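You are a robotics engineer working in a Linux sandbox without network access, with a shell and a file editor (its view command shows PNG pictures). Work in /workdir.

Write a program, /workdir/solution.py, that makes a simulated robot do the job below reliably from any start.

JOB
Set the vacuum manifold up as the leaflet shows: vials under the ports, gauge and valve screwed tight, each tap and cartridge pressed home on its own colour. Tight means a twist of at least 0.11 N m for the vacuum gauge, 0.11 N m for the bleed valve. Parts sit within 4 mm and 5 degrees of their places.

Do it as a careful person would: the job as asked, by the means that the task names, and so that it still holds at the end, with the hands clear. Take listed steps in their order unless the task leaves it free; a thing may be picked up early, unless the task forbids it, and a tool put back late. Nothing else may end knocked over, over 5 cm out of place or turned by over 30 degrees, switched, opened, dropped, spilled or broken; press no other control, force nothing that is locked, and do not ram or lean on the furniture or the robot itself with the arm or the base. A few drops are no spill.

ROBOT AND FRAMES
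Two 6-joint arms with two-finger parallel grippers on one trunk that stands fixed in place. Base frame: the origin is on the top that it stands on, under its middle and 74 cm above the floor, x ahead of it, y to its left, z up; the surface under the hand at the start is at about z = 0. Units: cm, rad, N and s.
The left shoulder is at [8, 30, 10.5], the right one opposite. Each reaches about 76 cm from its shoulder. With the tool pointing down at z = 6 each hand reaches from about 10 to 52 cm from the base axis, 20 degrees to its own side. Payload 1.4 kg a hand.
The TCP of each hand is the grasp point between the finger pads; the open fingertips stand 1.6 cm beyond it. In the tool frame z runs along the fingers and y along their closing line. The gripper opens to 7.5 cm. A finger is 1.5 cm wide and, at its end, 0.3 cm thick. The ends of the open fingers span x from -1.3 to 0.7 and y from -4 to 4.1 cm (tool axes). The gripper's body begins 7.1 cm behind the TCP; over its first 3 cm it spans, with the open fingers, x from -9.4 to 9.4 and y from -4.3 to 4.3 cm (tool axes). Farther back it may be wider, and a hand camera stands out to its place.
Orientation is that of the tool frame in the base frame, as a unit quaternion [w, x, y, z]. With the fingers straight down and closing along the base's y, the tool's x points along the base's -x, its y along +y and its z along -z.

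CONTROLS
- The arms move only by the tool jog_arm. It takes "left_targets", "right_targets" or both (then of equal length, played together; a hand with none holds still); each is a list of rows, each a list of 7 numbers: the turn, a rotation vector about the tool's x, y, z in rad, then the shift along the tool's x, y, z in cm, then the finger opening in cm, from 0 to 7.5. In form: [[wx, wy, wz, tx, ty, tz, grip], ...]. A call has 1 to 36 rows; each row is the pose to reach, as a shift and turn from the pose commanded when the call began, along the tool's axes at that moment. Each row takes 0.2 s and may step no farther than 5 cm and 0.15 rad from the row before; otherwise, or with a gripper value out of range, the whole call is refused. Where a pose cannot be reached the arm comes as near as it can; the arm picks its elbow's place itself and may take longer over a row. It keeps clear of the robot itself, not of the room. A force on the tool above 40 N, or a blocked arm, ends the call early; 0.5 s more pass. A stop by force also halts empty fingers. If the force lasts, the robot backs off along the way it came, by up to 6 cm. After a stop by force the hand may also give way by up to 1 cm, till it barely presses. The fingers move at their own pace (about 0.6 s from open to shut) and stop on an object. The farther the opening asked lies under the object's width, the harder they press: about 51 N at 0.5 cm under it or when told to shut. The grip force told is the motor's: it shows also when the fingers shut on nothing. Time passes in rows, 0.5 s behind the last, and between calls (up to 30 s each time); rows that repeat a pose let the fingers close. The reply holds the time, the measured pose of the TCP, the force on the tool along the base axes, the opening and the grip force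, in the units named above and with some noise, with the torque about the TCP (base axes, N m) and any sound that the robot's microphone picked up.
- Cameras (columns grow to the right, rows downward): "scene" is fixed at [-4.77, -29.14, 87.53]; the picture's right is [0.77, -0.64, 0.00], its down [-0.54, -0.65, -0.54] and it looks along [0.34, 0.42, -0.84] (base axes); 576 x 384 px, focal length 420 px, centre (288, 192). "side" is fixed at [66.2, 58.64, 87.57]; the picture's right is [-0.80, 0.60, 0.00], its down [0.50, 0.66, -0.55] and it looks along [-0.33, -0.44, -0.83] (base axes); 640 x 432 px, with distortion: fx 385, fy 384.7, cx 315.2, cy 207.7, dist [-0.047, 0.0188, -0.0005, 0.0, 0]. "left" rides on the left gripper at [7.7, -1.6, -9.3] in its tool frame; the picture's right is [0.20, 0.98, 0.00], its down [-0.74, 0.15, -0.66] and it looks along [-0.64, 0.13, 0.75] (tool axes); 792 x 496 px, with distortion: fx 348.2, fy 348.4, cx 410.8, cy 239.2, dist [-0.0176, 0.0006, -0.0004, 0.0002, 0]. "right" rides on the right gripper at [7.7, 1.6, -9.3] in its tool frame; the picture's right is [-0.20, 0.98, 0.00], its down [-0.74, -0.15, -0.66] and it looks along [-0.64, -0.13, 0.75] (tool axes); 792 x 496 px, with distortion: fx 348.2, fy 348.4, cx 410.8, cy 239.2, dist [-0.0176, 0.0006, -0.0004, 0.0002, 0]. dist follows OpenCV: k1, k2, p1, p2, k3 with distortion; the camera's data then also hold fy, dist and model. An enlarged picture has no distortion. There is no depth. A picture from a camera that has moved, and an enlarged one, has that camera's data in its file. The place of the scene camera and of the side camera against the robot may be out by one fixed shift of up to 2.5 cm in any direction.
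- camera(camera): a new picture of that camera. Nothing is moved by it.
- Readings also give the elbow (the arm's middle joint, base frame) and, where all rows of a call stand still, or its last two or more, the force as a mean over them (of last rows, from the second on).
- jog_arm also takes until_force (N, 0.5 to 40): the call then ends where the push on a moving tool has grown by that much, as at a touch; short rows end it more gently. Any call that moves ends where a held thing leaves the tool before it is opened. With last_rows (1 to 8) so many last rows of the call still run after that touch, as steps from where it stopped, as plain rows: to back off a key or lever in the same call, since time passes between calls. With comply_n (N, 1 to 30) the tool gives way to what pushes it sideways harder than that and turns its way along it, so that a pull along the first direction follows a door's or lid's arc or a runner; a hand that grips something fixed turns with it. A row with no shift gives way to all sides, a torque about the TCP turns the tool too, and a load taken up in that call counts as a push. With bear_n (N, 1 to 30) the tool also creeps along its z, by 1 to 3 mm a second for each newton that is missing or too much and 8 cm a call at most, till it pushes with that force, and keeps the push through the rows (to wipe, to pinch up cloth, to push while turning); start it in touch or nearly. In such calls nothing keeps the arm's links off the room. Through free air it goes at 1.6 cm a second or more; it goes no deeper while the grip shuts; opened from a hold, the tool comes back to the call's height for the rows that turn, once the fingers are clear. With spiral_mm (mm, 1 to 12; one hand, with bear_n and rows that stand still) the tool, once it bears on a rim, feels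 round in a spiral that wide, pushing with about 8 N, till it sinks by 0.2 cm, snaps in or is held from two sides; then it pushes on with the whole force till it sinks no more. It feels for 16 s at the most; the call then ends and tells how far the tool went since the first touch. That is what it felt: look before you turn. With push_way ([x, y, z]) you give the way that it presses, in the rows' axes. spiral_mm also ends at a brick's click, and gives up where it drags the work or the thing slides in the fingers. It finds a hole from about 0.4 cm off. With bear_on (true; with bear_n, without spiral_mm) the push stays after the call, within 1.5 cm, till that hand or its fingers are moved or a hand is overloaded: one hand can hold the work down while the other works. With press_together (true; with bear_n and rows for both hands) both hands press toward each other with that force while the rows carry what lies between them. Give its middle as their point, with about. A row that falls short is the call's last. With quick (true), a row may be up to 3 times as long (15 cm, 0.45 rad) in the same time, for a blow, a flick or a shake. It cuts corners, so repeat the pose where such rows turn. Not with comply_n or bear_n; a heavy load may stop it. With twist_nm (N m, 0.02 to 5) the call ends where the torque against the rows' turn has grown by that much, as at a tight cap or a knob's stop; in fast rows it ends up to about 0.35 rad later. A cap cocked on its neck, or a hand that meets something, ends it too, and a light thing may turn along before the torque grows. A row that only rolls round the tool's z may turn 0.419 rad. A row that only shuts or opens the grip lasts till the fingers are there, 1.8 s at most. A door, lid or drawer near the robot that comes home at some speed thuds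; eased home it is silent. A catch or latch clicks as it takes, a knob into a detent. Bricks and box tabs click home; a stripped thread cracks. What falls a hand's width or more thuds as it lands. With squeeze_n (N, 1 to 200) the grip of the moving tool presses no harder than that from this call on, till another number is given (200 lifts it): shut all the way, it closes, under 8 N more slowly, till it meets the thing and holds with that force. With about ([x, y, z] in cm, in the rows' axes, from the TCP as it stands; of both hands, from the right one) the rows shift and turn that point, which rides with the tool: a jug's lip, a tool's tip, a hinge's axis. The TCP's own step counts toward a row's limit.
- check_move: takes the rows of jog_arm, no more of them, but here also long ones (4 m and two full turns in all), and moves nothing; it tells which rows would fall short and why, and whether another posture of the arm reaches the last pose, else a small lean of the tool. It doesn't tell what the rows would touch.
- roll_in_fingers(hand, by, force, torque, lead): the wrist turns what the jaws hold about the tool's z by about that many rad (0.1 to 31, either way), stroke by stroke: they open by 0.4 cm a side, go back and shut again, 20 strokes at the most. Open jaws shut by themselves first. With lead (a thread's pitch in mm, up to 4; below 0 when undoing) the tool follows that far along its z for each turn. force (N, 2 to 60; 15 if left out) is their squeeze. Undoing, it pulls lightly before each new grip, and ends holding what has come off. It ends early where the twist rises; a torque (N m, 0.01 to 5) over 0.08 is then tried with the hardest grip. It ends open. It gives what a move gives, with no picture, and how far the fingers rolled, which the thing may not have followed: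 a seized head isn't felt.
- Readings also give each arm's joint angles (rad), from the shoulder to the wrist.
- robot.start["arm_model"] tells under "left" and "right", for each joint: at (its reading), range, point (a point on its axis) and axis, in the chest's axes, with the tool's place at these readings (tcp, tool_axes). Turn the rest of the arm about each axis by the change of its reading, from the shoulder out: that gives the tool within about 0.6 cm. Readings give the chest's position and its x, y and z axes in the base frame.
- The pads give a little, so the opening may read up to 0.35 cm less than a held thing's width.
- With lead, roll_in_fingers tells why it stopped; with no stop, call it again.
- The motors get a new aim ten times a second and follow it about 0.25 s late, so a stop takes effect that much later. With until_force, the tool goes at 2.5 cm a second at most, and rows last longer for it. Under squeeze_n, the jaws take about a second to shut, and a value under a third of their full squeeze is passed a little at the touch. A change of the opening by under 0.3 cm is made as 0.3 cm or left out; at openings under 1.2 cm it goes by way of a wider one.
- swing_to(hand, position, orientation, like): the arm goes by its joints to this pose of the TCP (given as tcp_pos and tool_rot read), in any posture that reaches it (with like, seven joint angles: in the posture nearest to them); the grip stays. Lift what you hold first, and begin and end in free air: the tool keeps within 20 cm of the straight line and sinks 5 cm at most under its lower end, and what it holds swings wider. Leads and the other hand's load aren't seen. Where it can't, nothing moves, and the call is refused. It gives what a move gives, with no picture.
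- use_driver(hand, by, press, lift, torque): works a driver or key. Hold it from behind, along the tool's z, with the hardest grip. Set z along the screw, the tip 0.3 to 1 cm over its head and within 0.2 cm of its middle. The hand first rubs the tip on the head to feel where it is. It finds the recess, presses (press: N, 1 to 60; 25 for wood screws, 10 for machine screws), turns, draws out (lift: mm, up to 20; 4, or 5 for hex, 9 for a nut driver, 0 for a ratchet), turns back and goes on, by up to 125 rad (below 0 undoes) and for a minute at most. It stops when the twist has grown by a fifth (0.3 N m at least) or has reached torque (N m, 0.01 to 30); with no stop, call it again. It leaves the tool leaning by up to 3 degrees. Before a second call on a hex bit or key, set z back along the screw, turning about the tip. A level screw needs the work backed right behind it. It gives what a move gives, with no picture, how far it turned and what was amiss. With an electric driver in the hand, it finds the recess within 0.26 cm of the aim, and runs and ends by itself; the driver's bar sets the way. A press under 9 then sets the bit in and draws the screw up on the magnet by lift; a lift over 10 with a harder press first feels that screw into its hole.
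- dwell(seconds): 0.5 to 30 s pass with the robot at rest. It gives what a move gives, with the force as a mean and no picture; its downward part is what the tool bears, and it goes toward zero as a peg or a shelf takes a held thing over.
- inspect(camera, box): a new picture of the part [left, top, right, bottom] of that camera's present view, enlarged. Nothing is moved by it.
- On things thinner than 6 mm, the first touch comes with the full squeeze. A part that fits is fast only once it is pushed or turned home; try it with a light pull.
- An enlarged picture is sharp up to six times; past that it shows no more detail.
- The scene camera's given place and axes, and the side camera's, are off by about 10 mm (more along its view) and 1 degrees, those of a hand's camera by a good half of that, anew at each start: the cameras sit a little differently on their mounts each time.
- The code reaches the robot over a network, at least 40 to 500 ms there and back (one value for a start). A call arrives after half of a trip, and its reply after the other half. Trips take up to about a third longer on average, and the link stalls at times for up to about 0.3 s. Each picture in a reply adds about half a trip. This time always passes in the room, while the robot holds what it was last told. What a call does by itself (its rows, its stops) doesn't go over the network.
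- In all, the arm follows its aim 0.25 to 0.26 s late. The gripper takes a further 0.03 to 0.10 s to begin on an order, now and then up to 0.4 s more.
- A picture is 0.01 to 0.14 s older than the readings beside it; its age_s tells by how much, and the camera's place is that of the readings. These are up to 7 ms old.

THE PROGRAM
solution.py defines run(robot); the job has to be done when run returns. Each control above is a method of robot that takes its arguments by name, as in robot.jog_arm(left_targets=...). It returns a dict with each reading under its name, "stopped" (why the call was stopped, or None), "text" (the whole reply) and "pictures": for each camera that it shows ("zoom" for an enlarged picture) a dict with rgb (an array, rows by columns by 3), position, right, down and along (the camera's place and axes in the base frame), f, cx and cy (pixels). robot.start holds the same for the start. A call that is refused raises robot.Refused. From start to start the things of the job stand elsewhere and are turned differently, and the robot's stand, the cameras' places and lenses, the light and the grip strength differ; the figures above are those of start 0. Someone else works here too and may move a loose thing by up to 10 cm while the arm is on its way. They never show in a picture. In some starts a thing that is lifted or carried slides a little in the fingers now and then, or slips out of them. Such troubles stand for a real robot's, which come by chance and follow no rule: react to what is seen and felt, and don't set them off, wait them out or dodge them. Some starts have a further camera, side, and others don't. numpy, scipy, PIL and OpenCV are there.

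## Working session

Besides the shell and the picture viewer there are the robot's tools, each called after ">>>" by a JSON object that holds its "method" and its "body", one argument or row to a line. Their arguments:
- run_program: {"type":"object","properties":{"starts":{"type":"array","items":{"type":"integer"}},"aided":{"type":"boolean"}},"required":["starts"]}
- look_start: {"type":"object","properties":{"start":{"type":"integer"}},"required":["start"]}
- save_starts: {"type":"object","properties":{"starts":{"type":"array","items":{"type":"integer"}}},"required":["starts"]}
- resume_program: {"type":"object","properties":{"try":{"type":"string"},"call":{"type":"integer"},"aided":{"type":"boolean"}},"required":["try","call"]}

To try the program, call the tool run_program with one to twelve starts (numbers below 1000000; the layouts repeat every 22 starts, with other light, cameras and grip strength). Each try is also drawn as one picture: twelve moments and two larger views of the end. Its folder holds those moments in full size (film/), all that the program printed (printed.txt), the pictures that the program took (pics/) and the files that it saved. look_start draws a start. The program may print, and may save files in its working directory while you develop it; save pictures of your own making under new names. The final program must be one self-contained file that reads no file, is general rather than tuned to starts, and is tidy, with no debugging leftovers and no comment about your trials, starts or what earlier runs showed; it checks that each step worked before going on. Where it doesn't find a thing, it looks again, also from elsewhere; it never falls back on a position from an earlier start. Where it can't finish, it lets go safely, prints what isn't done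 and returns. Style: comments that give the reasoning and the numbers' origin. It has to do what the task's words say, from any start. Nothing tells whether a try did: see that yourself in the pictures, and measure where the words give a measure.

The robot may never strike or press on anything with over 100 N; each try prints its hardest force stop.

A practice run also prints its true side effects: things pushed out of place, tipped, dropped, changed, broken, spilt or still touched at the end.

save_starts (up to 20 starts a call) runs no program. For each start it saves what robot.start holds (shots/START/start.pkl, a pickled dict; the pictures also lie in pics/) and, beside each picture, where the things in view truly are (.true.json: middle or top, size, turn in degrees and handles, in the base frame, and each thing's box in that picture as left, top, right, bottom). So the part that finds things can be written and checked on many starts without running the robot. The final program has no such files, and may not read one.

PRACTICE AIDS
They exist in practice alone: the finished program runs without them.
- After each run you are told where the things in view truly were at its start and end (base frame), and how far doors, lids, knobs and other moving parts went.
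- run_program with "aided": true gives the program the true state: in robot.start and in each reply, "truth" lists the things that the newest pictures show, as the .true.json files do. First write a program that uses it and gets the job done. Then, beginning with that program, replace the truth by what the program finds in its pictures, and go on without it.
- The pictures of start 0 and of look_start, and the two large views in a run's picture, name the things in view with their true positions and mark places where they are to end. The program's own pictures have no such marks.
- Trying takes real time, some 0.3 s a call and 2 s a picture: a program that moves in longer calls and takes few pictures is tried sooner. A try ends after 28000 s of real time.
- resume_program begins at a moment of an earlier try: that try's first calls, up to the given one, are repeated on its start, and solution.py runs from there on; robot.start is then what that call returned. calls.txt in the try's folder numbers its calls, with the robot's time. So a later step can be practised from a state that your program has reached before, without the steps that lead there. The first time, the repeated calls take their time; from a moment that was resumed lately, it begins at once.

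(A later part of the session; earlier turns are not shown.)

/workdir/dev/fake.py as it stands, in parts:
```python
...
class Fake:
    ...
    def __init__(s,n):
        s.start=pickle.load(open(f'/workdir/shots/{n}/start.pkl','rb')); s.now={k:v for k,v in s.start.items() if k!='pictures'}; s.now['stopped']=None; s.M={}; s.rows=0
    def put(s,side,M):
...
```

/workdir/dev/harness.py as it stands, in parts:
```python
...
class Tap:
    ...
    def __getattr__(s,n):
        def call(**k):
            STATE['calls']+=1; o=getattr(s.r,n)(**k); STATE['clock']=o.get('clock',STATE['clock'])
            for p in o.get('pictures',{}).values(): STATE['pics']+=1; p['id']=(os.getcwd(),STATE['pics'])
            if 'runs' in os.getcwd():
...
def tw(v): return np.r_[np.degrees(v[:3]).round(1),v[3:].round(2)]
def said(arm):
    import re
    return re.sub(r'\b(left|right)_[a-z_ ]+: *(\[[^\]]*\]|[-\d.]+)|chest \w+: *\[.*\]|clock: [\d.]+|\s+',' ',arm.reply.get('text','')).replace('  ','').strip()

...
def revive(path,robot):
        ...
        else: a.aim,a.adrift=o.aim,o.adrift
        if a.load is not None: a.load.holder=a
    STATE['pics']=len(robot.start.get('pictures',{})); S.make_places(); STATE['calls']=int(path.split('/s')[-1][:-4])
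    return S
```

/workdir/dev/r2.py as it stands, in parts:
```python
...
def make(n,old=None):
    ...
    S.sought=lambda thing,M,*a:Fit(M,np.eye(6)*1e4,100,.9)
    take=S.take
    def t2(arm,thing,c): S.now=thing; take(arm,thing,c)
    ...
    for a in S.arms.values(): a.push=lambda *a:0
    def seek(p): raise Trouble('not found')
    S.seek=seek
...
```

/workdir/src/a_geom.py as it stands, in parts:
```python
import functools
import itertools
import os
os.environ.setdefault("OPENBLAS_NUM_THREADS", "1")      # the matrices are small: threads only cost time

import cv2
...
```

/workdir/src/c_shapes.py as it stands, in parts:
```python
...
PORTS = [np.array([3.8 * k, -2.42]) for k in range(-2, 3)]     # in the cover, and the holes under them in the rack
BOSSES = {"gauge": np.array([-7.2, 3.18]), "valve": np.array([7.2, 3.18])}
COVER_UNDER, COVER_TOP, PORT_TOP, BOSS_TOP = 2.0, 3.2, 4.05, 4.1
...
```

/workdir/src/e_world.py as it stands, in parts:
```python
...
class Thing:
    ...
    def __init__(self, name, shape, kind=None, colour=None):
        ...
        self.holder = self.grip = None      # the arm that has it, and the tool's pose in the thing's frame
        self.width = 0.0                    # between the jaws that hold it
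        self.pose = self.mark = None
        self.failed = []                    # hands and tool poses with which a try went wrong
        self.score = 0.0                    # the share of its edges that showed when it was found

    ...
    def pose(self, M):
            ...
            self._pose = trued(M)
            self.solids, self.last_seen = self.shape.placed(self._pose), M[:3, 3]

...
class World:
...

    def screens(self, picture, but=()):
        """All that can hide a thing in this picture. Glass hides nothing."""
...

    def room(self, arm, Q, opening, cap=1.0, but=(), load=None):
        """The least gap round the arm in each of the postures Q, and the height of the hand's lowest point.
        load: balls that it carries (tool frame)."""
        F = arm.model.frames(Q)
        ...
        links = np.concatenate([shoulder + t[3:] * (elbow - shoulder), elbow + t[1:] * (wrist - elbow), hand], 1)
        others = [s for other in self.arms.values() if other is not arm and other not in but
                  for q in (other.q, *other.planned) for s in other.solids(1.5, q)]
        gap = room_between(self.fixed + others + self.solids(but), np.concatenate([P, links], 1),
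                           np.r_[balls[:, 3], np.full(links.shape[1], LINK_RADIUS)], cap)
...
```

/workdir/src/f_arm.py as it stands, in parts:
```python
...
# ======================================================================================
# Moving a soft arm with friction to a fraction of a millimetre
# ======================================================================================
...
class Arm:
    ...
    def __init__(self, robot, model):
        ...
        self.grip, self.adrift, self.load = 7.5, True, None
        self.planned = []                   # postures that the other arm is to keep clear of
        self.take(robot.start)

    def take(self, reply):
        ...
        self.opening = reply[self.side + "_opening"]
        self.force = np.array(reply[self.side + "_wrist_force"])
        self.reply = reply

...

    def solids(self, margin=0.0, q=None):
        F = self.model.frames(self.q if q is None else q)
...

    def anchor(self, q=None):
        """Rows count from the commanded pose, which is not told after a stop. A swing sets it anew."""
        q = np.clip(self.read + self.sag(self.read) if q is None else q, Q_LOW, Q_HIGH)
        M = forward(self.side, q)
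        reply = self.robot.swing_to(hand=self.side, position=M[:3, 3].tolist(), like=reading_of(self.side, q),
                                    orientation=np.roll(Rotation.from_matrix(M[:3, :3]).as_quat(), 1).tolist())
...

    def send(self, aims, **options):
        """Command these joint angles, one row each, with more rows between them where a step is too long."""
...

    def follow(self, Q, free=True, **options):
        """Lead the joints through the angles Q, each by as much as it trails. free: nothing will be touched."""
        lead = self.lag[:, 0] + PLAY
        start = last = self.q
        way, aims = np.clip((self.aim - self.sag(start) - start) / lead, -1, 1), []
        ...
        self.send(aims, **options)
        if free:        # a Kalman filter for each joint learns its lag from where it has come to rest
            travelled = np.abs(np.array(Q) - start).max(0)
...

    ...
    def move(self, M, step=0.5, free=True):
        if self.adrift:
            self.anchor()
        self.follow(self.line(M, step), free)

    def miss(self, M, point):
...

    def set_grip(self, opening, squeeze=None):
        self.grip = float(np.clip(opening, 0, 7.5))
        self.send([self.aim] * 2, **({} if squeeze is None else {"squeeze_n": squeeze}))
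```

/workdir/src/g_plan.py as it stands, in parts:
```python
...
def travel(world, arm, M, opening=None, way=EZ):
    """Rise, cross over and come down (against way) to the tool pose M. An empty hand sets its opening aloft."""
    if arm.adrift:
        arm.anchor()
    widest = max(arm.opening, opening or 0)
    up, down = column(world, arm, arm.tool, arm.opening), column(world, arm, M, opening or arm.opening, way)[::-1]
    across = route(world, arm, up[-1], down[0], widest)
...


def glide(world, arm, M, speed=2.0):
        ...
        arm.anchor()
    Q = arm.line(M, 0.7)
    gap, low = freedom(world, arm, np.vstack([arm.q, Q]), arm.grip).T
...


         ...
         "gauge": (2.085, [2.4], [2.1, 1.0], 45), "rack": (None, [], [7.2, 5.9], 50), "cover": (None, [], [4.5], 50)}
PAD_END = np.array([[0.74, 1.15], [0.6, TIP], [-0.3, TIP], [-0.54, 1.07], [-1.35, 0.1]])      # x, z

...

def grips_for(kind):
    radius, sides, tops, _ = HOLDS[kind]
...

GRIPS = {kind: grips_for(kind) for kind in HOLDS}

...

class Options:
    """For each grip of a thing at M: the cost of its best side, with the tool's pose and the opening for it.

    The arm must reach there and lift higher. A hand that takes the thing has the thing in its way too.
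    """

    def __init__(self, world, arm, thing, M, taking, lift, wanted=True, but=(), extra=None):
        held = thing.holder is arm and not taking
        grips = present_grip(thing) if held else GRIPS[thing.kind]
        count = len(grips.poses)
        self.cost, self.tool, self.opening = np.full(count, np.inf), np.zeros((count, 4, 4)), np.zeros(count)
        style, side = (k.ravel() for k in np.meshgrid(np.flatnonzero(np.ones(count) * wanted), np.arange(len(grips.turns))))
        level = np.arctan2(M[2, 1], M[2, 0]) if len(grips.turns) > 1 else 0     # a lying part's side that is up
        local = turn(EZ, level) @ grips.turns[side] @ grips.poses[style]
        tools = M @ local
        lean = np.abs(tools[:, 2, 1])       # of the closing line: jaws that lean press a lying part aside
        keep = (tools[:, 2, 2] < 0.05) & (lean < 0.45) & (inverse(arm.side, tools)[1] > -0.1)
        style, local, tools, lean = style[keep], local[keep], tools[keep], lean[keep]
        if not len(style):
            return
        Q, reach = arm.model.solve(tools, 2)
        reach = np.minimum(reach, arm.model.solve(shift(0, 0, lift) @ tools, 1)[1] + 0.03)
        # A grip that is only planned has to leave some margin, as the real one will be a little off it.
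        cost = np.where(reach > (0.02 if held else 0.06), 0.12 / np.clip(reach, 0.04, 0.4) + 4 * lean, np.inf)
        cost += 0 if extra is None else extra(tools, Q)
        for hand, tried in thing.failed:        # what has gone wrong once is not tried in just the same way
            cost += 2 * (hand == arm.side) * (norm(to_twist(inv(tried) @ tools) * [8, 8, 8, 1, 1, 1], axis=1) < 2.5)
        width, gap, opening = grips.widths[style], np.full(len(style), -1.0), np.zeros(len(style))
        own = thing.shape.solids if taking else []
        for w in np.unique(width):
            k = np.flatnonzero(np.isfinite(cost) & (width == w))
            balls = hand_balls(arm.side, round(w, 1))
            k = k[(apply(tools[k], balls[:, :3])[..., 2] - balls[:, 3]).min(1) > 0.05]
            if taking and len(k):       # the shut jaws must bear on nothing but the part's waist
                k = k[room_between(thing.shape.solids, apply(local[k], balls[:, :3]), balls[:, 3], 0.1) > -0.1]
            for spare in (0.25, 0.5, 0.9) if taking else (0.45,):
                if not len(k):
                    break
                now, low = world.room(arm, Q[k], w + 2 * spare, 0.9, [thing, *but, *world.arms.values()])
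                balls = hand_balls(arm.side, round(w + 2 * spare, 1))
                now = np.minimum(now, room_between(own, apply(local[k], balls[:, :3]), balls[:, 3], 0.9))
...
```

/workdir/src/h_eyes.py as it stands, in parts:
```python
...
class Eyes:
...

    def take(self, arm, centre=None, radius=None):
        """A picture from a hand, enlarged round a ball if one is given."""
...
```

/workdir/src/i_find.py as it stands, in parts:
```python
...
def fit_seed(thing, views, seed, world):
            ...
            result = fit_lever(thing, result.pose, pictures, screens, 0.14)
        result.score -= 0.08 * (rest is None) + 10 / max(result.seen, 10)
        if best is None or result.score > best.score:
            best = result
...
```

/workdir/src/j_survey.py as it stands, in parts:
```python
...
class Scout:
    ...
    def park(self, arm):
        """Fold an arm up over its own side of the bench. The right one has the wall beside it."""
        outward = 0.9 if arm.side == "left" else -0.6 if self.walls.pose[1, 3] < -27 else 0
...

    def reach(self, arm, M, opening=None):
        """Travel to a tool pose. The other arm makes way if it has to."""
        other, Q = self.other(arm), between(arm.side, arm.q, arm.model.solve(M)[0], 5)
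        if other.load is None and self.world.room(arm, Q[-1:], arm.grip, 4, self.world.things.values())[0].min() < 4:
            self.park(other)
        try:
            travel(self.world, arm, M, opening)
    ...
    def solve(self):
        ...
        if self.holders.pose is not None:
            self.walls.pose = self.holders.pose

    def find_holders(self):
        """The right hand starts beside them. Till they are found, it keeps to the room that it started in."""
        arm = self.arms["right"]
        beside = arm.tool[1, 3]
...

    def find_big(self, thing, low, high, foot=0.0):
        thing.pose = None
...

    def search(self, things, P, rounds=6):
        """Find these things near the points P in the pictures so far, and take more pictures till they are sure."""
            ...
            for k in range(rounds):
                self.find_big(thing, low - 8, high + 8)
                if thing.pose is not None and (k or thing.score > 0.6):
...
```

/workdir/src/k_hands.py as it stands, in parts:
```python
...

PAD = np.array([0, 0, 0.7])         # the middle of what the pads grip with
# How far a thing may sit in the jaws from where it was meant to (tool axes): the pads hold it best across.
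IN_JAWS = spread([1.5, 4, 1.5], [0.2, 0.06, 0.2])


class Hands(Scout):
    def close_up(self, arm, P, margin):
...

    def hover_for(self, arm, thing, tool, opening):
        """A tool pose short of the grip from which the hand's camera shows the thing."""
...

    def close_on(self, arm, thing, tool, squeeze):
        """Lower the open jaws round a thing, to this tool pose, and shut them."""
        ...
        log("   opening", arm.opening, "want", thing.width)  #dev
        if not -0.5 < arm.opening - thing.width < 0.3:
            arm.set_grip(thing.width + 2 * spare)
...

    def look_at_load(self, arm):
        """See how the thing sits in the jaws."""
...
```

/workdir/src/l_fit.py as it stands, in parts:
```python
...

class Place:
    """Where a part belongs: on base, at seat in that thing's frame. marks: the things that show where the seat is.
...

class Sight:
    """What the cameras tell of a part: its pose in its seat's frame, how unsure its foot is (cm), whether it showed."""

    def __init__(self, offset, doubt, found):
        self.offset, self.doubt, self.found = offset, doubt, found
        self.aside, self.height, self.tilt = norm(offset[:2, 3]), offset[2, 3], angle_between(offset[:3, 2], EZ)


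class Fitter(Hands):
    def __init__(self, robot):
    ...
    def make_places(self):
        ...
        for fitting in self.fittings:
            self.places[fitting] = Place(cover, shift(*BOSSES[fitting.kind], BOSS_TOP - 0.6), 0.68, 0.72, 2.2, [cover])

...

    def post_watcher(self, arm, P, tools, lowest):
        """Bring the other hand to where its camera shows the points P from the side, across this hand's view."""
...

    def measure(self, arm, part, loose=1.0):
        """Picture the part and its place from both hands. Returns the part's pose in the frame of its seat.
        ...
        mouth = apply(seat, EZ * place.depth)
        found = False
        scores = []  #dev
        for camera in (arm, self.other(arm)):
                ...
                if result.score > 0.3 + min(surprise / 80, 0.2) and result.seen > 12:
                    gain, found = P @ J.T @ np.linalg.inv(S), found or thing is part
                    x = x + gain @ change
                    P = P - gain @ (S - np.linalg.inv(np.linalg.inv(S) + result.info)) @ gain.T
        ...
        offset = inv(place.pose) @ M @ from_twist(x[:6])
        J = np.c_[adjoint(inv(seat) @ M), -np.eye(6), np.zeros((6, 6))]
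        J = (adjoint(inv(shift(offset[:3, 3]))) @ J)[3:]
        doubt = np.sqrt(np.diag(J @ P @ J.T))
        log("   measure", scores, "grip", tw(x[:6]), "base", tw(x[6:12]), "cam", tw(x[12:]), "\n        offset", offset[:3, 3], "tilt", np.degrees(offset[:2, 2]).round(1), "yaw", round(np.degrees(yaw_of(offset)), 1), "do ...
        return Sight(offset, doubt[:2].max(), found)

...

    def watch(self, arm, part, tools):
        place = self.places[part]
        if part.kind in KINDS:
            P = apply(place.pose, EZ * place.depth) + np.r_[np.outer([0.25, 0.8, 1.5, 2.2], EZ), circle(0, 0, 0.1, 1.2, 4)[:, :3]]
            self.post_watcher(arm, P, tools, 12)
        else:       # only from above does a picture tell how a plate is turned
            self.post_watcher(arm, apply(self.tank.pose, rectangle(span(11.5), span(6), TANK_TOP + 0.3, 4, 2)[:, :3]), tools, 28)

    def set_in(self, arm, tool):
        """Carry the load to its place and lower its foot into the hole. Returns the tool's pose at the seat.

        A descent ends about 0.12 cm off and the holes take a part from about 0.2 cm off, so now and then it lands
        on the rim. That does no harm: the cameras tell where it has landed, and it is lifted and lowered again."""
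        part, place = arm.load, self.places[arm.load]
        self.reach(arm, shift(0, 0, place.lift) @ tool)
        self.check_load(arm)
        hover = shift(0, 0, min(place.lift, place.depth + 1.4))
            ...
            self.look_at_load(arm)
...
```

```bash
cd /workdir/src; cp -r /workdir/src /workdir/dev/src_ctx6; python - <<'E'
import re
def sub(f,a,b,n=1):
    s=open(f).read(); assert s.count(a)>=1,(f,a); open(f,'w').write(s.replace(a,b) if n==0 else s.replace(a,b,n))
sub('a_geom.py','import os\n','import os\nimport re\n')
# ---- world
sub('e_world.py','''        others = [s for other in self.arms.values() if other is not arm and other not in but
                  for q in (other.q, *other.planned) for s in other.solids(1.5, q)]
''','''        others = [s for other in self.arms.values() if other is not arm
                  for q in ([other.parked] if other in but else [other.q, *other.planned]) for s in other.berth(q)]
''')
sub('e_world.py','''        load: balls that it carries (tool frame)."""''','''        but: things that do not count; an arm among them counts as parked. load: balls that it carries (tool frame)."""''')
# ---- arm
sub('f_arm.py','''        self.planned = []                   # postures that the other arm is to keep clear of
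''','''        self.planned = []                   # postures that the other arm is to keep clear of
        self.parked = np.array([1.25 * (self.side == "left"), -0.45, 1.4, 1.2, 0, 0])
''')
s=open('f_arm.py').read()
a=s.index('    def solids(self, margin'); b=s.index('    def anchor(')
s=s[:a]+'''    def links(self, F, margins):
        out = []
        for k, radius in zip((1, 2, 3), LINK_RADIUS + np.array(margins)):
            out += [rod(F[k][:3, 3], F[k + 1][:3, 3], radius), cone(-radius, radius, radius).moved(F[k + 1])]
        return out

    def solids(self, q=None):
        """What of the arm hides things from a camera."""
        F = self.model.frames(self.q if q is None else q)
        hand = hand_solids(round(self.opening, 1)) + [box((0, 10.6), span(3.6), (-13, -9.7))]
        return self.links(F, [0, 0, 0]) + [s.moved(F[-1]) for s in hand]

    def berth(self, q):
        """What the other arm keeps out of. The robot itself refuses to bring a wrist within 5 cm of an upper arm."""
        F = self.model.frames(q)
        load = [] if self.load is None else self.load.shape.placed(F[-1] @ inv(self.load.grip))
        hand = box((-11.5, 13), span(8), (-17, TIP + 2)).moved(F[-1])
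        return self.links(F, [5, 3, 2.5]) + [cone(-10, 8, 9).moved(F[0]), hand] + load

'''+s[b:]
a=s.index('    def send('); b=s.index('    def follow(')
s=s[:a]+'''    def jog(self, rows, aim, **options):
        """Send rows that end at the joint angles aim. Where they are cut short, the commanded pose is not known."""
        rows = np.c_[rows, np.full(len(rows), self.grip)].tolist()
        reply, self.aim = self.robot.jog_arm(**{self.side + "_targets": rows}, **options), aim
        self.take(reply)
        short = re.search(r"short by ([\\d.]+) cm and ([\\d.]+) rad", reply["text"])
        self.adrift |= bool(short)
        if reply["stopped"] or short and (float(short[1]) > 0.3 or float(short[2]) > 0.04):
            self.aim, self.adrift = self.read, True
            raise Stopped(f"the {self.side} arm stopped: {reply['stopped'] or short[0]}")

    def send(self, aims, **options):
        """Command these joint angles, one row each, with more rows between them where a step is too long."""
        aims = np.vstack([self.aim, np.clip(aims, Q_LOW + 0.004, Q_HIGH - 0.004)])
        while True:
            poses = forward(self.side, aims)
            steps = to_twist(inv(poses[:-1]) @ poses[1:])
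            long = np.flatnonzero((norm(steps[:, :3], axis=1) > 0.135) | (norm(steps[:, 3:], axis=1) > 4.8))
            if not len(long):
                break
            aims = np.insert(aims, long + 1, (aims[long] + aims[long + 1]) / 2, 0)
        at = 0
        while at < len(aims) - 1:
            rows = to_twist(inv(poses[at]) @ poses[at:at + 37])
            fits = norm(np.diff(rows[:, :3], axis=0), axis=1) < 0.149      # far round, rotation vectors part faster
            rows = rows[1:1 + (len(fits) if fits.all() else fits.argmin())]
            at += len(rows)
            self.jog(rows, aims[at], **options)

'''+s[b:]
s=s.replace('''        lead = self.lag[:, 0] + PLAY
        start''','''        if self.adrift:
            self.anchor()
        lead = self.lag[:, 0] + PLAY
        start''')
s=s.replace('''        if free:        # a Kalman''','''        if free and not self.adrift:        # a Kalman''')
s=s.replace('''        if self.adrift:
            self.anchor()
        self.follow(self.line(M, step), free)''','''        self.follow(self.line(M, step), free)''')
s=s.replace('''self.read + self.sag(self.read) if q is None else q, Q_LOW, Q_HIGH)''','''self.read + self.sag(self.read) if q is None else q, Q_LOW + 0.004, Q_HIGH - 0.004)''')
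s=s.replace('''    def set_grip(self, opening, squeeze=None):
        self.grip = float(np.clip(opening, 0, 7.5))
        self.send([self.aim] * 2, **({} if squeeze is None else {"squeeze_n": squeeze}))''','''    def bear(self, force, rows, **options):
        """Let the robot press straight down with this force, and then ease the arm."""
        down = to_twist(inv(forward(self.side, self.q)) @ forward(self.side, self.model.solve(shift(-0.3 * EZ) @ self.tool)[0]))
        try:
            self.jog(np.zeros((rows, 6)), self.aim, bear_n=force, push_way=unit(down[3:]).tolist(), **options)
        except Stopped:
            pass
        self.pressed = self.reply  #dev
        self.anchor()

    def set_grip(self, opening, squeeze=None):
        self.grip = float(np.clip(opening, 0, 7.5))
        self.jog(np.zeros((2, 6)), self.aim, **({} if squeeze is None else {"squeeze_n": squeeze}))''')
open('f_arm.py','w').write(s)

# ---- plan
sub('g_plan.py','''    if arm.adrift:
        arm.anchor()
    widest = max(arm.opening, opening or 0)
''','''    opening = opening if arm.load is None else None
    widest = max(arm.opening, opening or 0)
''')
sub('g_plan.py','''    if arm.adrift:
        arm.anchor()
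    Q = arm.line(M, 0.7)''','''    Q = arm.line(M, 0.7)''')
s=open('g_plan.py').read()
a=s.index('def grips_for('); b=s.index('GRIPS = {kind')
s=s[:a]+'''def side_grip(slant, flip, height, past):
    """A grip from the side in which the fingers reach past the part's axis by just so much."""
    inward, pad = np.array([flip * np.cos(slant), np.sin(slant)]), np.array([0.1, 0.9])
    return leaning_grip(slant, flip, height, pad + ((PAD_END @ inward).max() - past - pad @ inward) * inward)


def grips_for(kind):
    radius, sides, tops, _ = HOLDS[kind]
    rows = []
    for flip in (1, -1):
        if radius is None:
            half, y = (2.02, 1.28) if kind == "rack" else (2.48, 1.8)
            rows += [(flat(0, y, k * PI / 2) @ leaning_grip(slant, flip, h, (0, 0.3)),
                      2 * half + 0.25 if k % 2 else 1.1, slant + 1.5 * (k % 2), slant)
                     for k in range(4) for slant in np.radians([0, 10, 20, 30, 40]) for h in tops]
            continue
        for slant in np.radians([0, 10, 20, 30]):
            # A deep grip that leans meets the axis farther up the pads, at the part's top.
            rows += [(leaning_grip(slant, flip, tops[0], (0.1 - 0.35 * depth, 0.65 - depth)), 2 * radius, 0.2 * depth, slant)
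                     for depth in tops[0] - np.array(tops)] if tops else []
        deepest = min(radius - 0.17, 1.0)       # the bench under a lying part stops the fingers
        for slant in np.radians([42, 48, 56, 65, 77, 90, 105, 120, 135]):
            rows += [(side_grip(slant, flip, h, past), 2 * radius, 0.5 / past - 0.3, slant)
                     for past in (deepest, deepest - 0.15 * (1 + (radius > 1))) for h in sides]
        waists, length = MAKESHIFTS[kind]
        rows += [(side_grip(slant, flip, h, deepest), 2 * r, 2, slant) for r, h in waists for slant in np.radians([60, 90, 120])]
        if length:      # from end to end
            rows += [(shift(0, 0, length / 2) @ turn(EX, PI / 2) @ side_grip(PI / 2, flip, 0, deepest), length, 2, PI / 2)]
        if kind in BOSSES:      # for one that stands on its head
            rows += [(leaning_grip(slant, flip, 2.2, (0.1, 0.75)), 2 * radius, 2, slant) for slant in np.radians([128, 135, 142])]
    return Grips(rows, radius is not None)


'''+s[b:]
s=s.replace('''PAD_END = ''','''# Where else a part can be taken to get it out of a corner: waists (radius, height), and its length.
MAKESHIFTS = {"tap": ([(0.18, 0.05)], 3.58), "cartridge": ([(0.2, 0.05), (0.8, 1.7), (0.8, 6.4)], None),
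              "vial": ([(0.8, 1.2), (0.8, 2.5)], None), "valve": ([(0.75, 0.75)], 3.17), "gauge": ([(0.75, 0.75)], 3.3)}
PAD_END = ''')
a=s.index('class Options:')
s=s[:a]+'''class Options:
    """For each grip of a thing at M: the cost of its best side, the tool's pose and the opening for it, and the grip.

    The arm must reach there and lift higher. A hand that takes the thing has the thing in its way too.
    askew: let the open hand stand turned and shifted against a light part, which the jaws square up as they shut.
    """

    def __init__(self, world, arm, thing, M, taking, lift, wanted=True, extra=None, askew=False):
        held = thing.holder is arm and not taking
        grips = present_grip(thing) if held else GRIPS[thing.kind]
        count = len(grips.poses)
        self.cost, self.opening = np.full(count, np.inf), np.zeros(count)
        self.tool, self.grip = np.zeros((2, count, 4, 4))
        style, side = (k.ravel() for k in np.meshgrid(np.flatnonzero(np.ones(count) * wanted), np.arange(len(grips.turns))))
        level = np.arctan2(M[2, 1], M[2, 0]) if len(grips.turns) > 1 else 0     # a lying part's side that is up
        local = turn(EZ, level) @ grips.turns[side] @ grips.poses[style]
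        tools = M @ local
        lean = np.abs(tools[:, 2, 1])       # of the closing line: jaws that lean press a lying part aside
        keep = np.flatnonzero((tools[:, 2, 2] < (-0.6 if askew else 0.05)) & (lean < 0.45))
        draw = np.random.default_rng(0)     # the same tries each time, so that what was planned is found again
        keep = draw.choice(keep, 2500) if askew and len(keep) else keep
        style, local, tools, cost = style[keep], local[keep], tools[keep], 4 * lean[keep]
        if askew:
            yaw, aside = draw.uniform(-0.55, 0.55, (2, len(keep)))
            about = shift(tools[:, :3, 3])
            tools = shift(aside[:, None] * tools[:, :3, 1] * [1, 1, 0]) @ about @ turn(EZ, yaw) @ inv(about) @ tools
            cost += 1 + 3 * np.abs(yaw) + 2 * np.abs(aside)
        keep = inverse(arm.side, tools)[1] > -0.1
        style, local, tools, cost = style[keep], local[keep], tools[keep], cost[keep]
        if not len(style):
            return
        Q, reach = arm.model.solve(tools, 2)
        reach = np.minimum(reach, arm.model.solve(shift(0, 0, lift) @ tools, 1)[1] + 0.03)
        # A grip that is only planned has to leave some margin, as the real one will be a little off it.
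        cost += np.where(reach > (0.03 if held else 0.07), 0.12 / np.clip(reach, 0.04, 0.4), np.inf)
        cost += 0 if extra is None else extra(tools, Q)
        for hand, tried in thing.failed:        # what has gone wrong once is not tried in just the same way
            cost += 2 * (hand == arm.side) * (norm(to_twist(inv(tried) @ tools) * [8, 8, 8, 1, 1, 1], axis=1) < 2.5)
        width, gap, opening = grips.widths[style], np.full(len(style), -1.0), np.zeros(len(style))
        own = thing.shape.placed(M) if taking else []
        for w in np.unique(width):
            k = np.flatnonzero(np.isfinite(cost) & (width == w))
            balls = hand_balls(arm.side, round(w, 1))
            k = k[(apply(tools[k], balls[:, :3])[..., 2] - balls[:, 3]).min(1) > 0.05]
            if taking and len(k):       # the shut jaws must bear on nothing but the part's waist
                k = k[room_between(thing.shape.solids, apply(local[k], balls[:, :3]), balls[:, 3], 0.1) > -0.1]
            for spare in (0.25, 0.4, 0.6, 0.9, 1.4)[:4 + askew] if taking else (0.45,):
                if not len(k):
                    break
                outer, low = world.room(arm, Q[k], w + 2 * spare, 0.8, [thing, *world.arms.values()])
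                balls = hand_balls(arm.side, round(w + 2 * spare, 1))
                inner = room_between(own, apply(tools[k], balls[:, :3]), balls[:, 3], 0.8)
                now = np.minimum(inner, outer)
                better = (now > gap[k]) & (low > 0.06)
                gap[k[better]], opening[k[better]] = now[better], w + 2 * spare
                k = k[(outer > np.maximum(inner, 0.1)) & (low > 0.06)]      # these may gain by a wider opening
        cost += np.where(gap > (-0.05 if held else 0.06), 0.4 / (np.maximum(gap, 0) + 0.04), np.inf)
        for k in np.argsort(-cost):
            n = style[k]
            self.cost[n], self.tool[n], self.opening[n], self.grip[n] = cost[k], tools[k], opening[k], local[k]
'''
open('g_plan.py','w').write(s)

# ---- eyes
sub('h_eyes.py','''    def take(self, arm, centre''','''    def lookouts(self, arm, target):
        """Postures in which the hand's camera has the target anywhere in its view, with the camera's poses.
        An arm can face only what lies outward of it, but the camera's view is wide."""
        heading = np.arctan2(target[1] - 30 * SIDES[arm.side], target[0] - 6)
        low, high = [heading - 1.4, -1.1, 0.6, -1.3, -1.25, -1.9], [heading + 1.4, 0.9, 2.7, 1.4, 1.25, 1.9]
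        Q = np.clip(RANDOM.uniform(low, high, (12000, 6)), Q_LOW + 0.1, Q_HIGH - 0.1)
        tools = forward(arm.side, Q)
        local = apply(inv(tools @ arm.model.mount), target)
        again, reach = inverse(arm.side, tools)
        Q = Q[(np.abs(local[:, :2]) < [0.85, 0.5] * local[:, 2:]).all(1) & (local[:, 2] > 11) & (tools[:, 2, 3] > HEADROOM + 2)
              & (reach > 0.08) & (np.abs(again - Q).max(1) < 0.01)]
        return Q, arm.model.camera(Q)

    def take(self, arm, centre''')
# ---- survey
s=open('j_survey.py').read()
a=s.index('        """Fold an arm up'); b=s.index('    def reach(')
s=s[:a]+'''        if np.abs(arm.q - arm.parked).max() > 0.1:
            travel(self.world, arm, arm.model.tool(arm.parked))

'''+s[b:]
s=s.replace('''            self.walls.pose = self.holders.pose

''','''            self.walls.pose = self.holders.pose
            # An arm is parked folded and turned outward, the right one only as far as the wall lets it.
            self.arms["right"].parked[0] = np.interp(self.walls.pose[1, 3], [-35, -27, -10], [-1, -0.6, 0])

''')
s=s.replace('''        other, Q = self.other(arm), between(arm.side, arm.q, arm.model.solve(M)[0], 5)
        if other.load is None and self.world.room(arm, Q[-1:], arm.grip, 4, self.world.things.values())[0].min() < 4:
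            self.park(other)
''','''        other, q = self.other(arm), arm.model.solve(M)[0]
        if other.load is None and self.world.room(arm, q[None], arm.grip, 2, self.world.things.values())[0] < 2:
            self.park(other)
''')
open('j_survey.py','w').write(s)
E
cd ../dev; python - <<'E'
from r2 import *
for n in range(11):
    S=make(n); out=[]
    S.arms["right"].parked[0] = np.interp(S.walls.pose[1, 3], [-35, -27, -10], [-1, -0.6, 0])
    for a in S.arms.values(): out.append((a.parked[0].round(2),S.world.room(a,a.parked[None],7.5,9,S.arms.values()),a.model.tool(a.parked)[:3,3]))
    print(n,S.walls.pose[1,3].round(1),S.tank.pose[:2,3],round(np.degrees(yaw_of(S.tank.pose))),out)
print({k:len(g.poses) for k,g in GRIPS.items()})
E
```

```text
0 -7.4 [22.79 19.31] 102 [(np.float64(1.25), (array([3.72]), array([32.57])), array([14.22, 53.74, 36.93])), (np.float64(0.0), (array([3.5]), array([32.45])), array([ 30.52, -30.38,  36.72]))]
1 -6.2 [29.8  20.85] -89 [(np.float64(1.25), (array([2.88]), array([31.63])), array([12.27, 52.44, 34.43])), (np.float64(0.0), (array([3.4]), array([32.32])), array([ 30.24, -29.17,  36.6 ]))]
2 -36.9 [20.95 -5.64] 179 [(np.float64(1.25), (array([3.45]), array([32.15])), array([13.28, 53.38, 35.86])), (np.float64(-1.0), (array([3.33]), array([32.17])), array([ 18.83, -50.51,  35.95]))]
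3 -46.7 [ 20.78 -12.77] -13 [(np.float64(1.25), (array([3.13]), array([32.02])), array([13.32, 53.13, 35.34])), (np.float64(-1.0), (array([3.28]), array([32.24])), array([ 19.27, -50.79,  36.31]))]
4 -7.9 [31.95 19.32] -91 [(np.float64(1.25), (array([3.74]), array([32.56])), array([13.98, 54.69, 37.06])), (np.float64(0.0), (array([3.24]), array([32.23])), array([ 30.11, -30.65,  36.06]))]
5 -17.3 [22.77  9.44] 34 [(np.float64(1.25), (array([3.46]), array([32.28])), array([13.81, 53.54, 35.99])), (np.float64(-0.26), (array([3.45]), array([32.26])), array([ 29.33, -36.32,  35.89]))]
6 -36.7 [ 23.48 -18.34] -178 [(np.float64(1.25), (array([3.15]), array([32.05])), array([13.23, 53.48, 35.63])), (np.float64(-1.0), (array([3.68]), array([32.49])), array([ 19.61, -51.22,  36.91]))]
7 -16.3 [27.69 13.79] 158 [(np.float64(1.25), (array([3.11]), array([31.79])), array([12.45, 52.66, 34.87])), (np.float64(-0.22), (array([3.23]), array([32.21])), array([ 29.58, -34.81,  36.34]))]
8 -8.1 [31.41 19.17] 88 [(np.float64(1.25), (array([3.46]), array([32.47])), array([14.04, 53.73, 37.08])), (np.float64(0.0), (array([3.22]), array([31.7])), array([ 29.58, -30.33,  35.07]))]
9 -12.9 [31.44 14.2 ] -90 [(np.float64(1.25), (array([3.33]), array([32.43])), array([14.2 , 53.52, 36.82])), (np.float64(-0.1), (array([3.06]), array([31.94])), array([ 29.7 , -33.32,  36.21]))]
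10 -6.3 [24.74 15.76] -176 [(np.float64(1.25), (array([3.07]), array([31.98])), array([12.68, 53.15, 35.44])), (np.float64(0.0), (array([3.28]), array([32.41])), array([ 30.91, -29.35,  37.36]))]
{'tap': 132, 'cartridge': 162, 'vial': 136, 'valve': 66, 'gauge': 66, 'rack': 80, 'cover': 40}
```

```bash
cd /workdir/src; python - <<'E'
def sub(f,a,b):
    s=open(f).read(); assert s.count(a)>=1,(f,a); open(f,'w').write(s.replace(a,b,1))
def cut(f,a,b,new):
    s=open(f).read(); i=s.index(a); j=s.index(b,i) if b else len(s); open(f,'w').write(s[:i]+new+s[j:])
sub('c_shapes.py','BOSSES = {','SCREWED_IN = 0.44       # of a thread of 0.6 cm, when it is tight\nBOSSES = {')
sub('f_arm.py','''        self.force = np.array(reply[self.side + "_wrist_force"])
''','''        self.force, self.torque = (np.array(reply[self.side + name]) for name in ("_wrist_force", "_torque"))
''')
cut('f_arm.py','        reply = self.robot.swing_to(','    def jog(','''        try:
            self.take(self.robot.swing_to(hand=self.side, position=M[:3, 3].tolist(), like=reading_of(self.side, q),
                                          orientation=np.roll(Rotation.from_matrix(M[:3, :3]).as_quat(), 1).tolist()))
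        except self.robot.Refused:      # the stop has left the command at about the measured pose
            q = self.read
        self.aim, self.adrift = q, False

''')
sub('e_world.py','''    def room(self, arm, Q''','''    def room(self, arm, Q''')
cut('e_world.py','    def screens(self','    def room(','''    def opaque(self, but=()):
        return [s for t in self.things.values() if t not in but and t.holder is None
                and t.kind not in ("tank", "vial", "unseen") for s in t.solids]

    def screens(self, picture, but=()):
        """All that can hide a thing in this picture."""
        return picture.robot + self.opaque(but)

''')
sub('e_world.py','''        self.width = 0.0                    # between the jaws that hold it
''','''        self.width = 0.0                    # between the jaws that hold it
        self.misses = 0                     # tries to set it in, since it was taken up
''')
# ---- find: a part that is not at rest must lean on something
sub('i_find.py','''        result.score -= 0.08 * (rest is None) + 10 / max(result.seen, 10)
''','''        result.score -= 10 / max(result.seen, 10)
        if rest is None:        # it cannot float
            balls = apply(result.pose, thing.balls[:, :3])
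            leans = room_between(world.solids(), balls[None], thing.balls[:, 3], 1)[0] < 0.4
            result.score -= 0.08 if leans else 0.3
''')
sub('j_survey.py','def search(self, things, P, rounds=6):','def search(self, things, P, rounds=6, foot=0.0):')
sub('j_survey.py','self.find_big(thing, low - 8, high + 8)','self.find_big(thing, low - 8, high + 8, foot)')
sub('j_survey.py','def find_big(self, thing, low, high, foot=0.0):','def find_big(self, thing, low, high, foot):')

# ---- hands
cut('k_hands.py','    def hover_for(','    def close_on(','''    def post(self, arm, P, solids, merit):
        """Bring a hand to where its camera shows the points P past the solids. merit(sides): what a side is worth."""
        middle = P.mean(0)
        Q, cameras = (np.concatenate([[now], new]) for now, new in zip((arm.q, arm.model.camera(arm.q)), self.eyes.lookouts(arm, middle)))
        rays = cameras[:, :3, 3] - middle
        worth = merit(unit(rays)) * np.minimum(28 / norm(rays, axis=1), 1) ** 0.7 - 0.05 * np.abs(Q - arm.q).max(1)
        worth[0] *= 1.4         # staying saves a move
        k = np.flatnonzero(worth > 0)
        gap, low = self.world.room(arm, Q[k], arm.grip, 2, load=carried(arm))
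        k = k[(gap >= np.where(k, 2, 1)) & (low > HEADROOM)]
        k = k[np.argsort(-worth[k] * RANDOM.uniform(0.5, 1, len(k)) * (1 + (k == 0)))[:120]]
        worth = worth[k] * self.eyes.shown(arm.side, cameras[k], P, arm.grip, [s for s in solids if s.gap(middle) < 45]).mean(1)
        for n in np.argsort(-worth)[:5]:
            if k[n] == 0 or self.go(arm, Q[k[n]], None):
                log("   post", arm.side, "stays" * int(k[n] == 0), len(Q), len(k), "worth", round(worth[n], 2), "far", round(norm(rays[k[n]])), "up", round(unit(rays[k[n]])[2], 2))  #dev
                return

    def hover(self, arm, thing, tool, opening):
        """Go to where the hand's camera shows a thing: just short of the grip, as the arm errs alike there."""
        backs = np.array([d * unit(EZ - share * tool[:3, 2]) for d in (9, 6.5, 4) for share in (0, 0.6, 2, 20)])
        Q, reach = arm.model.solve(shift(backs) @ tool)
        gap, low = self.world.room(arm, Q, opening, 1, self.world.arms.values())
        P, screens = outer_points(thing, thing.pose), self.world.opaque([thing])
        shown = self.eyes.shown(arm.side, arm.model.camera(Q), P, opening, screens).mean(1)
        k = (shown + 0.04 * backs[:, 2] + 0.5 * gap - 9 * (reach < 0.03) - 9 * (gap < 0.05)).argmax()
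        if shown[k] > 0.45:
            return self.reach(arm, shift(backs[k]) @ tool, opening)
        self.park(self.other(arm))
        self.post(arm, P, screens, lambda sides: sides[:, 2])

    def best_grip(self, arm, thing, costs, lift=4, extra=None):
        """The cheapest grip on a thing where it is. costs: what each of its grips will cost later on."""
        found = []
        for askew in (False, True):
            options = Options(self.world, arm, thing, thing.pose, True, lift, np.isfinite(costs), extra, askew)
            k = (options.cost + costs).argmin()
            found.append(Grasp(options.cost[k] + costs[k], options.tool[k], options.opening[k], options.grip[k],
                               GRIPS[thing.kind].widths[k]))
            stands = thing.kind not in KINDS or thing.pose[2, 2] > 0.8
            if options.cost[k] < 4.5 or stands:
                break
        return min(found, key=lambda grasp: grasp.cost)

    def grasp(self, arm, thing, costs, lift):
        """Look at a thing closely and shut the jaws on it."""
        def chosen(extra=None):
            grasp = self.best_grip(arm, thing, costs, lift, extra)
            if np.isinf(grasp.cost):
                raise NoWay(f"no grip on the {thing.name}")
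            thing.failed.append((arm.side, grasp.tool))
            return grasp

        grasp = chosen()
        self.hover(arm, thing, grasp.tool, grasp.opening)
        picture = self.close_up(arm, outer_points(thing, thing.pose), 2)
        prior = spread([3, 3, 8], [0.25, 0.25, 0.08]) if thing.kind in KINDS else spread([0.3, 0.3, 2], [0.3, 0.3, 0.08])
        result = self.sought(thing, thing.pose, picture, covariance_in(thing.pose, shift(middle_of(thing)), prior), 2)
        log("take", thing.name, arm.side, "slant", round(np.degrees(angle_between(grasp.grip[:3, 2], -EZ))), "width", grasp.width, "open", round(grasp.opening, 1), "askew", round(np.degrees(norm(to_twist(inv(thing.pose @ grasp.grip) @ grasp.tool)[:3]))), "score", round(result.score, 2), result.seen, "moved", middle_of(thing, result.pose) - middle_of(thing), "at", middle_of(thing))  #dev
        if result.score < 0.38 or result.seen < 15:
            thing.pose = None
            raise Trouble(f"the {thing.name} is not where it was seen")
        thing.failed.pop()
        thing.pose = result.pose
        grasp = chosen(lambda tools, Q: 1.2 * np.abs(Q - arm.q).max(1))
        thing.width, arm.grip = grasp.width, grasp.opening
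        self.close_on(arm, thing, grasp.tool, HOLDS[thing.kind][3])
        thing.holder, thing.grip, thing.misses, arm.load = arm, grasp.grip, 0, thing
        return grasp.tool

    def take(self, arm, thing, costs):
        arm.move(shift(0, 0, 3.5) @ self.grasp(arm, thing, costs, 4), 0.7, False)
        self.look_at_load(arm)
        thing.failed.pop()

''')
sub('k_hands.py','class Hands(Scout):','''Grasp = collections.namedtuple("Grasp", "cost tool opening grip width")


class Hands(Scout):''')
sub('k_hands.py','''[0.2, 0.06, 0.2])


''','''[0.2, 0.06, 0.2])
''')
sub('a_geom.py','import functools\n','import collections\nimport functools\n')
cut('k_hands.py','''        if not -0.5 < arm.opening - thing.width < 0.3:''','    def look_at_load','''        if not is_between_jaws(arm, thing):
            arm.set_grip(thing.width + 2 * spare)
            arm.move(above, free=False)
            raise Trouble(f"the jaws have not shut on the {thing.name} as they should")

    def check_load(self, arm):
        if not is_between_jaws(arm, arm.load):
            raise Trouble(f"the {arm.load.name} is not in the jaws as it should be")

''')
sub('k_hands.py','''PAD = np.array''','''def is_between_jaws(arm, thing):
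    """The pads give by up to 0.35 cm."""
    return max(thing.width - 0.5, 0.1) < arm.opening < thing.width + 0.3


PAD = np.array''')

# ---- fit
cut('l_fit.py','class Sight:','class Fitter','''class Sight:
    """A part's pose in its seat's frame. found, anchored: whether the part, and what it belongs on, were seen."""

    def __init__(self, offset, found=True, anchored=True):
        self.found, self.anchored = found, anchored
        self.aside, self.height, self.tilt = norm(offset[:2, 3]), offset[2, 3], angle_between(offset[:3, 2], EZ)


''')
sub('l_fit.py','BOSS_TOP - 0.6), 0.68, 0.72, 2.2, [cover])','BOSS_TOP - SCREWED_IN), 0.52, 0.56, 2.1, [cover])')
cut('l_fit.py','    def post_watcher(','    def measure(','''    def watch(self, arm, part, tools):
        """Bring the other hand to where its camera shows the part's place, while this one goes through these poses."""
        place = self.places[part]
        if part.kind in KINDS:
            P = apply(place.pose, EZ * place.depth) + np.r_[np.outer([0.25, 0.8, 1.5, 2.2], EZ), circle(0, 0, 0.1, 1.2, 4)[:, :3]]
        else:
            P = apply(self.tank.pose, rectangle(span(11.5), span(6), TANK_TOP + 0.3, 4, 2)[:, :3])
        arm.planned = list(arm.model.solve(np.array(tools))[0])
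        own = unit(arm.model.camera(arm.planned[0])[:3, 3] - P.mean(0)) * [1, 1, 0]

        def merit(sides):
            # This hand's camera cannot tell how far along its view a thing lies; the watcher has to, from the side.
            across = np.abs(np.cross(sides, own)[:, 2]) / max(norm(own), 0.3)
            lowest = 0.2 if part.kind in KINDS else 0.45        # only from above does a plate show how it is turned
            return (0.35 + across) * (1 - 0.4 * sides[:, 2] ** 2) * np.clip((sides[:, 2] - lowest) / 0.1 + 1, 0, 1)

        try:
            self.post(self.other(arm), P, arm.solids(arm.planned[0]) + self.world.fixed + self.world.opaque([part]), merit)
        finally:
            arm.planned = []

''')
sub('l_fit.py','''        found = False
''','''        found = set()
''')
sub('l_fit.py','''                    gain, found = P @ J.T @ np.linalg.inv(S), found or thing is part
''','''                    found.add(thing)
                    gain = P @ J.T @ np.linalg.inv(S)
''')
sub('l_fit.py','''        J = np.c_[adjoint(inv(seat) @ M), -np.eye(6), np.zeros((6, 6))]
        J = (adjoint(inv(shift(offset[:3, 3]))) @ J)[3:]
        doubt = np.sqrt(np.diag(J @ P @ J.T))
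''','''        J = np.c_[adjoint(inv(seat) @ M), -np.eye(6), np.zeros((6, 6))]  #dev
        J = (adjoint(inv(shift(offset[:3, 3]))) @ J)[3:]  #dev
        doubt = np.sqrt(np.diag(J @ P @ J.T))  #dev
''')
sub('l_fit.py','return Sight(offset, doubt[:2].max(), found)','return Sight(offset, part in found, bool(found - {part}))')
cut('l_fit.py','''    def watch(self, arm, part, tools):
        place = self.places[part]
''','    def set_in(','')
cut('l_fit.py','    def set_in(',None,'''    def line_up(self, arm, tool):
        """Carry the load to just over its place. Returns the tool's pose at the seat, and the rise to the hover."""
        part, place = arm.load, self.places[arm.load]
        self.reach(arm, shift(0, 0, place.lift) @ tool)
        self.check_load(arm)
        hover = shift(0, 0, min(place.lift, place.depth + 1.4))
        self.watch(arm, part, [hover @ tool, tool])
        if part.kind == "vial":     # it has to be right before it sinks under the tank's rim
            self.look_at_load(arm)
        for _ in range(3):
            tool = self.aim_for(arm, tool)
            if norm(arm.miss(hover @ tool, inv(part.grip)[:3, 3])) > 0.4:
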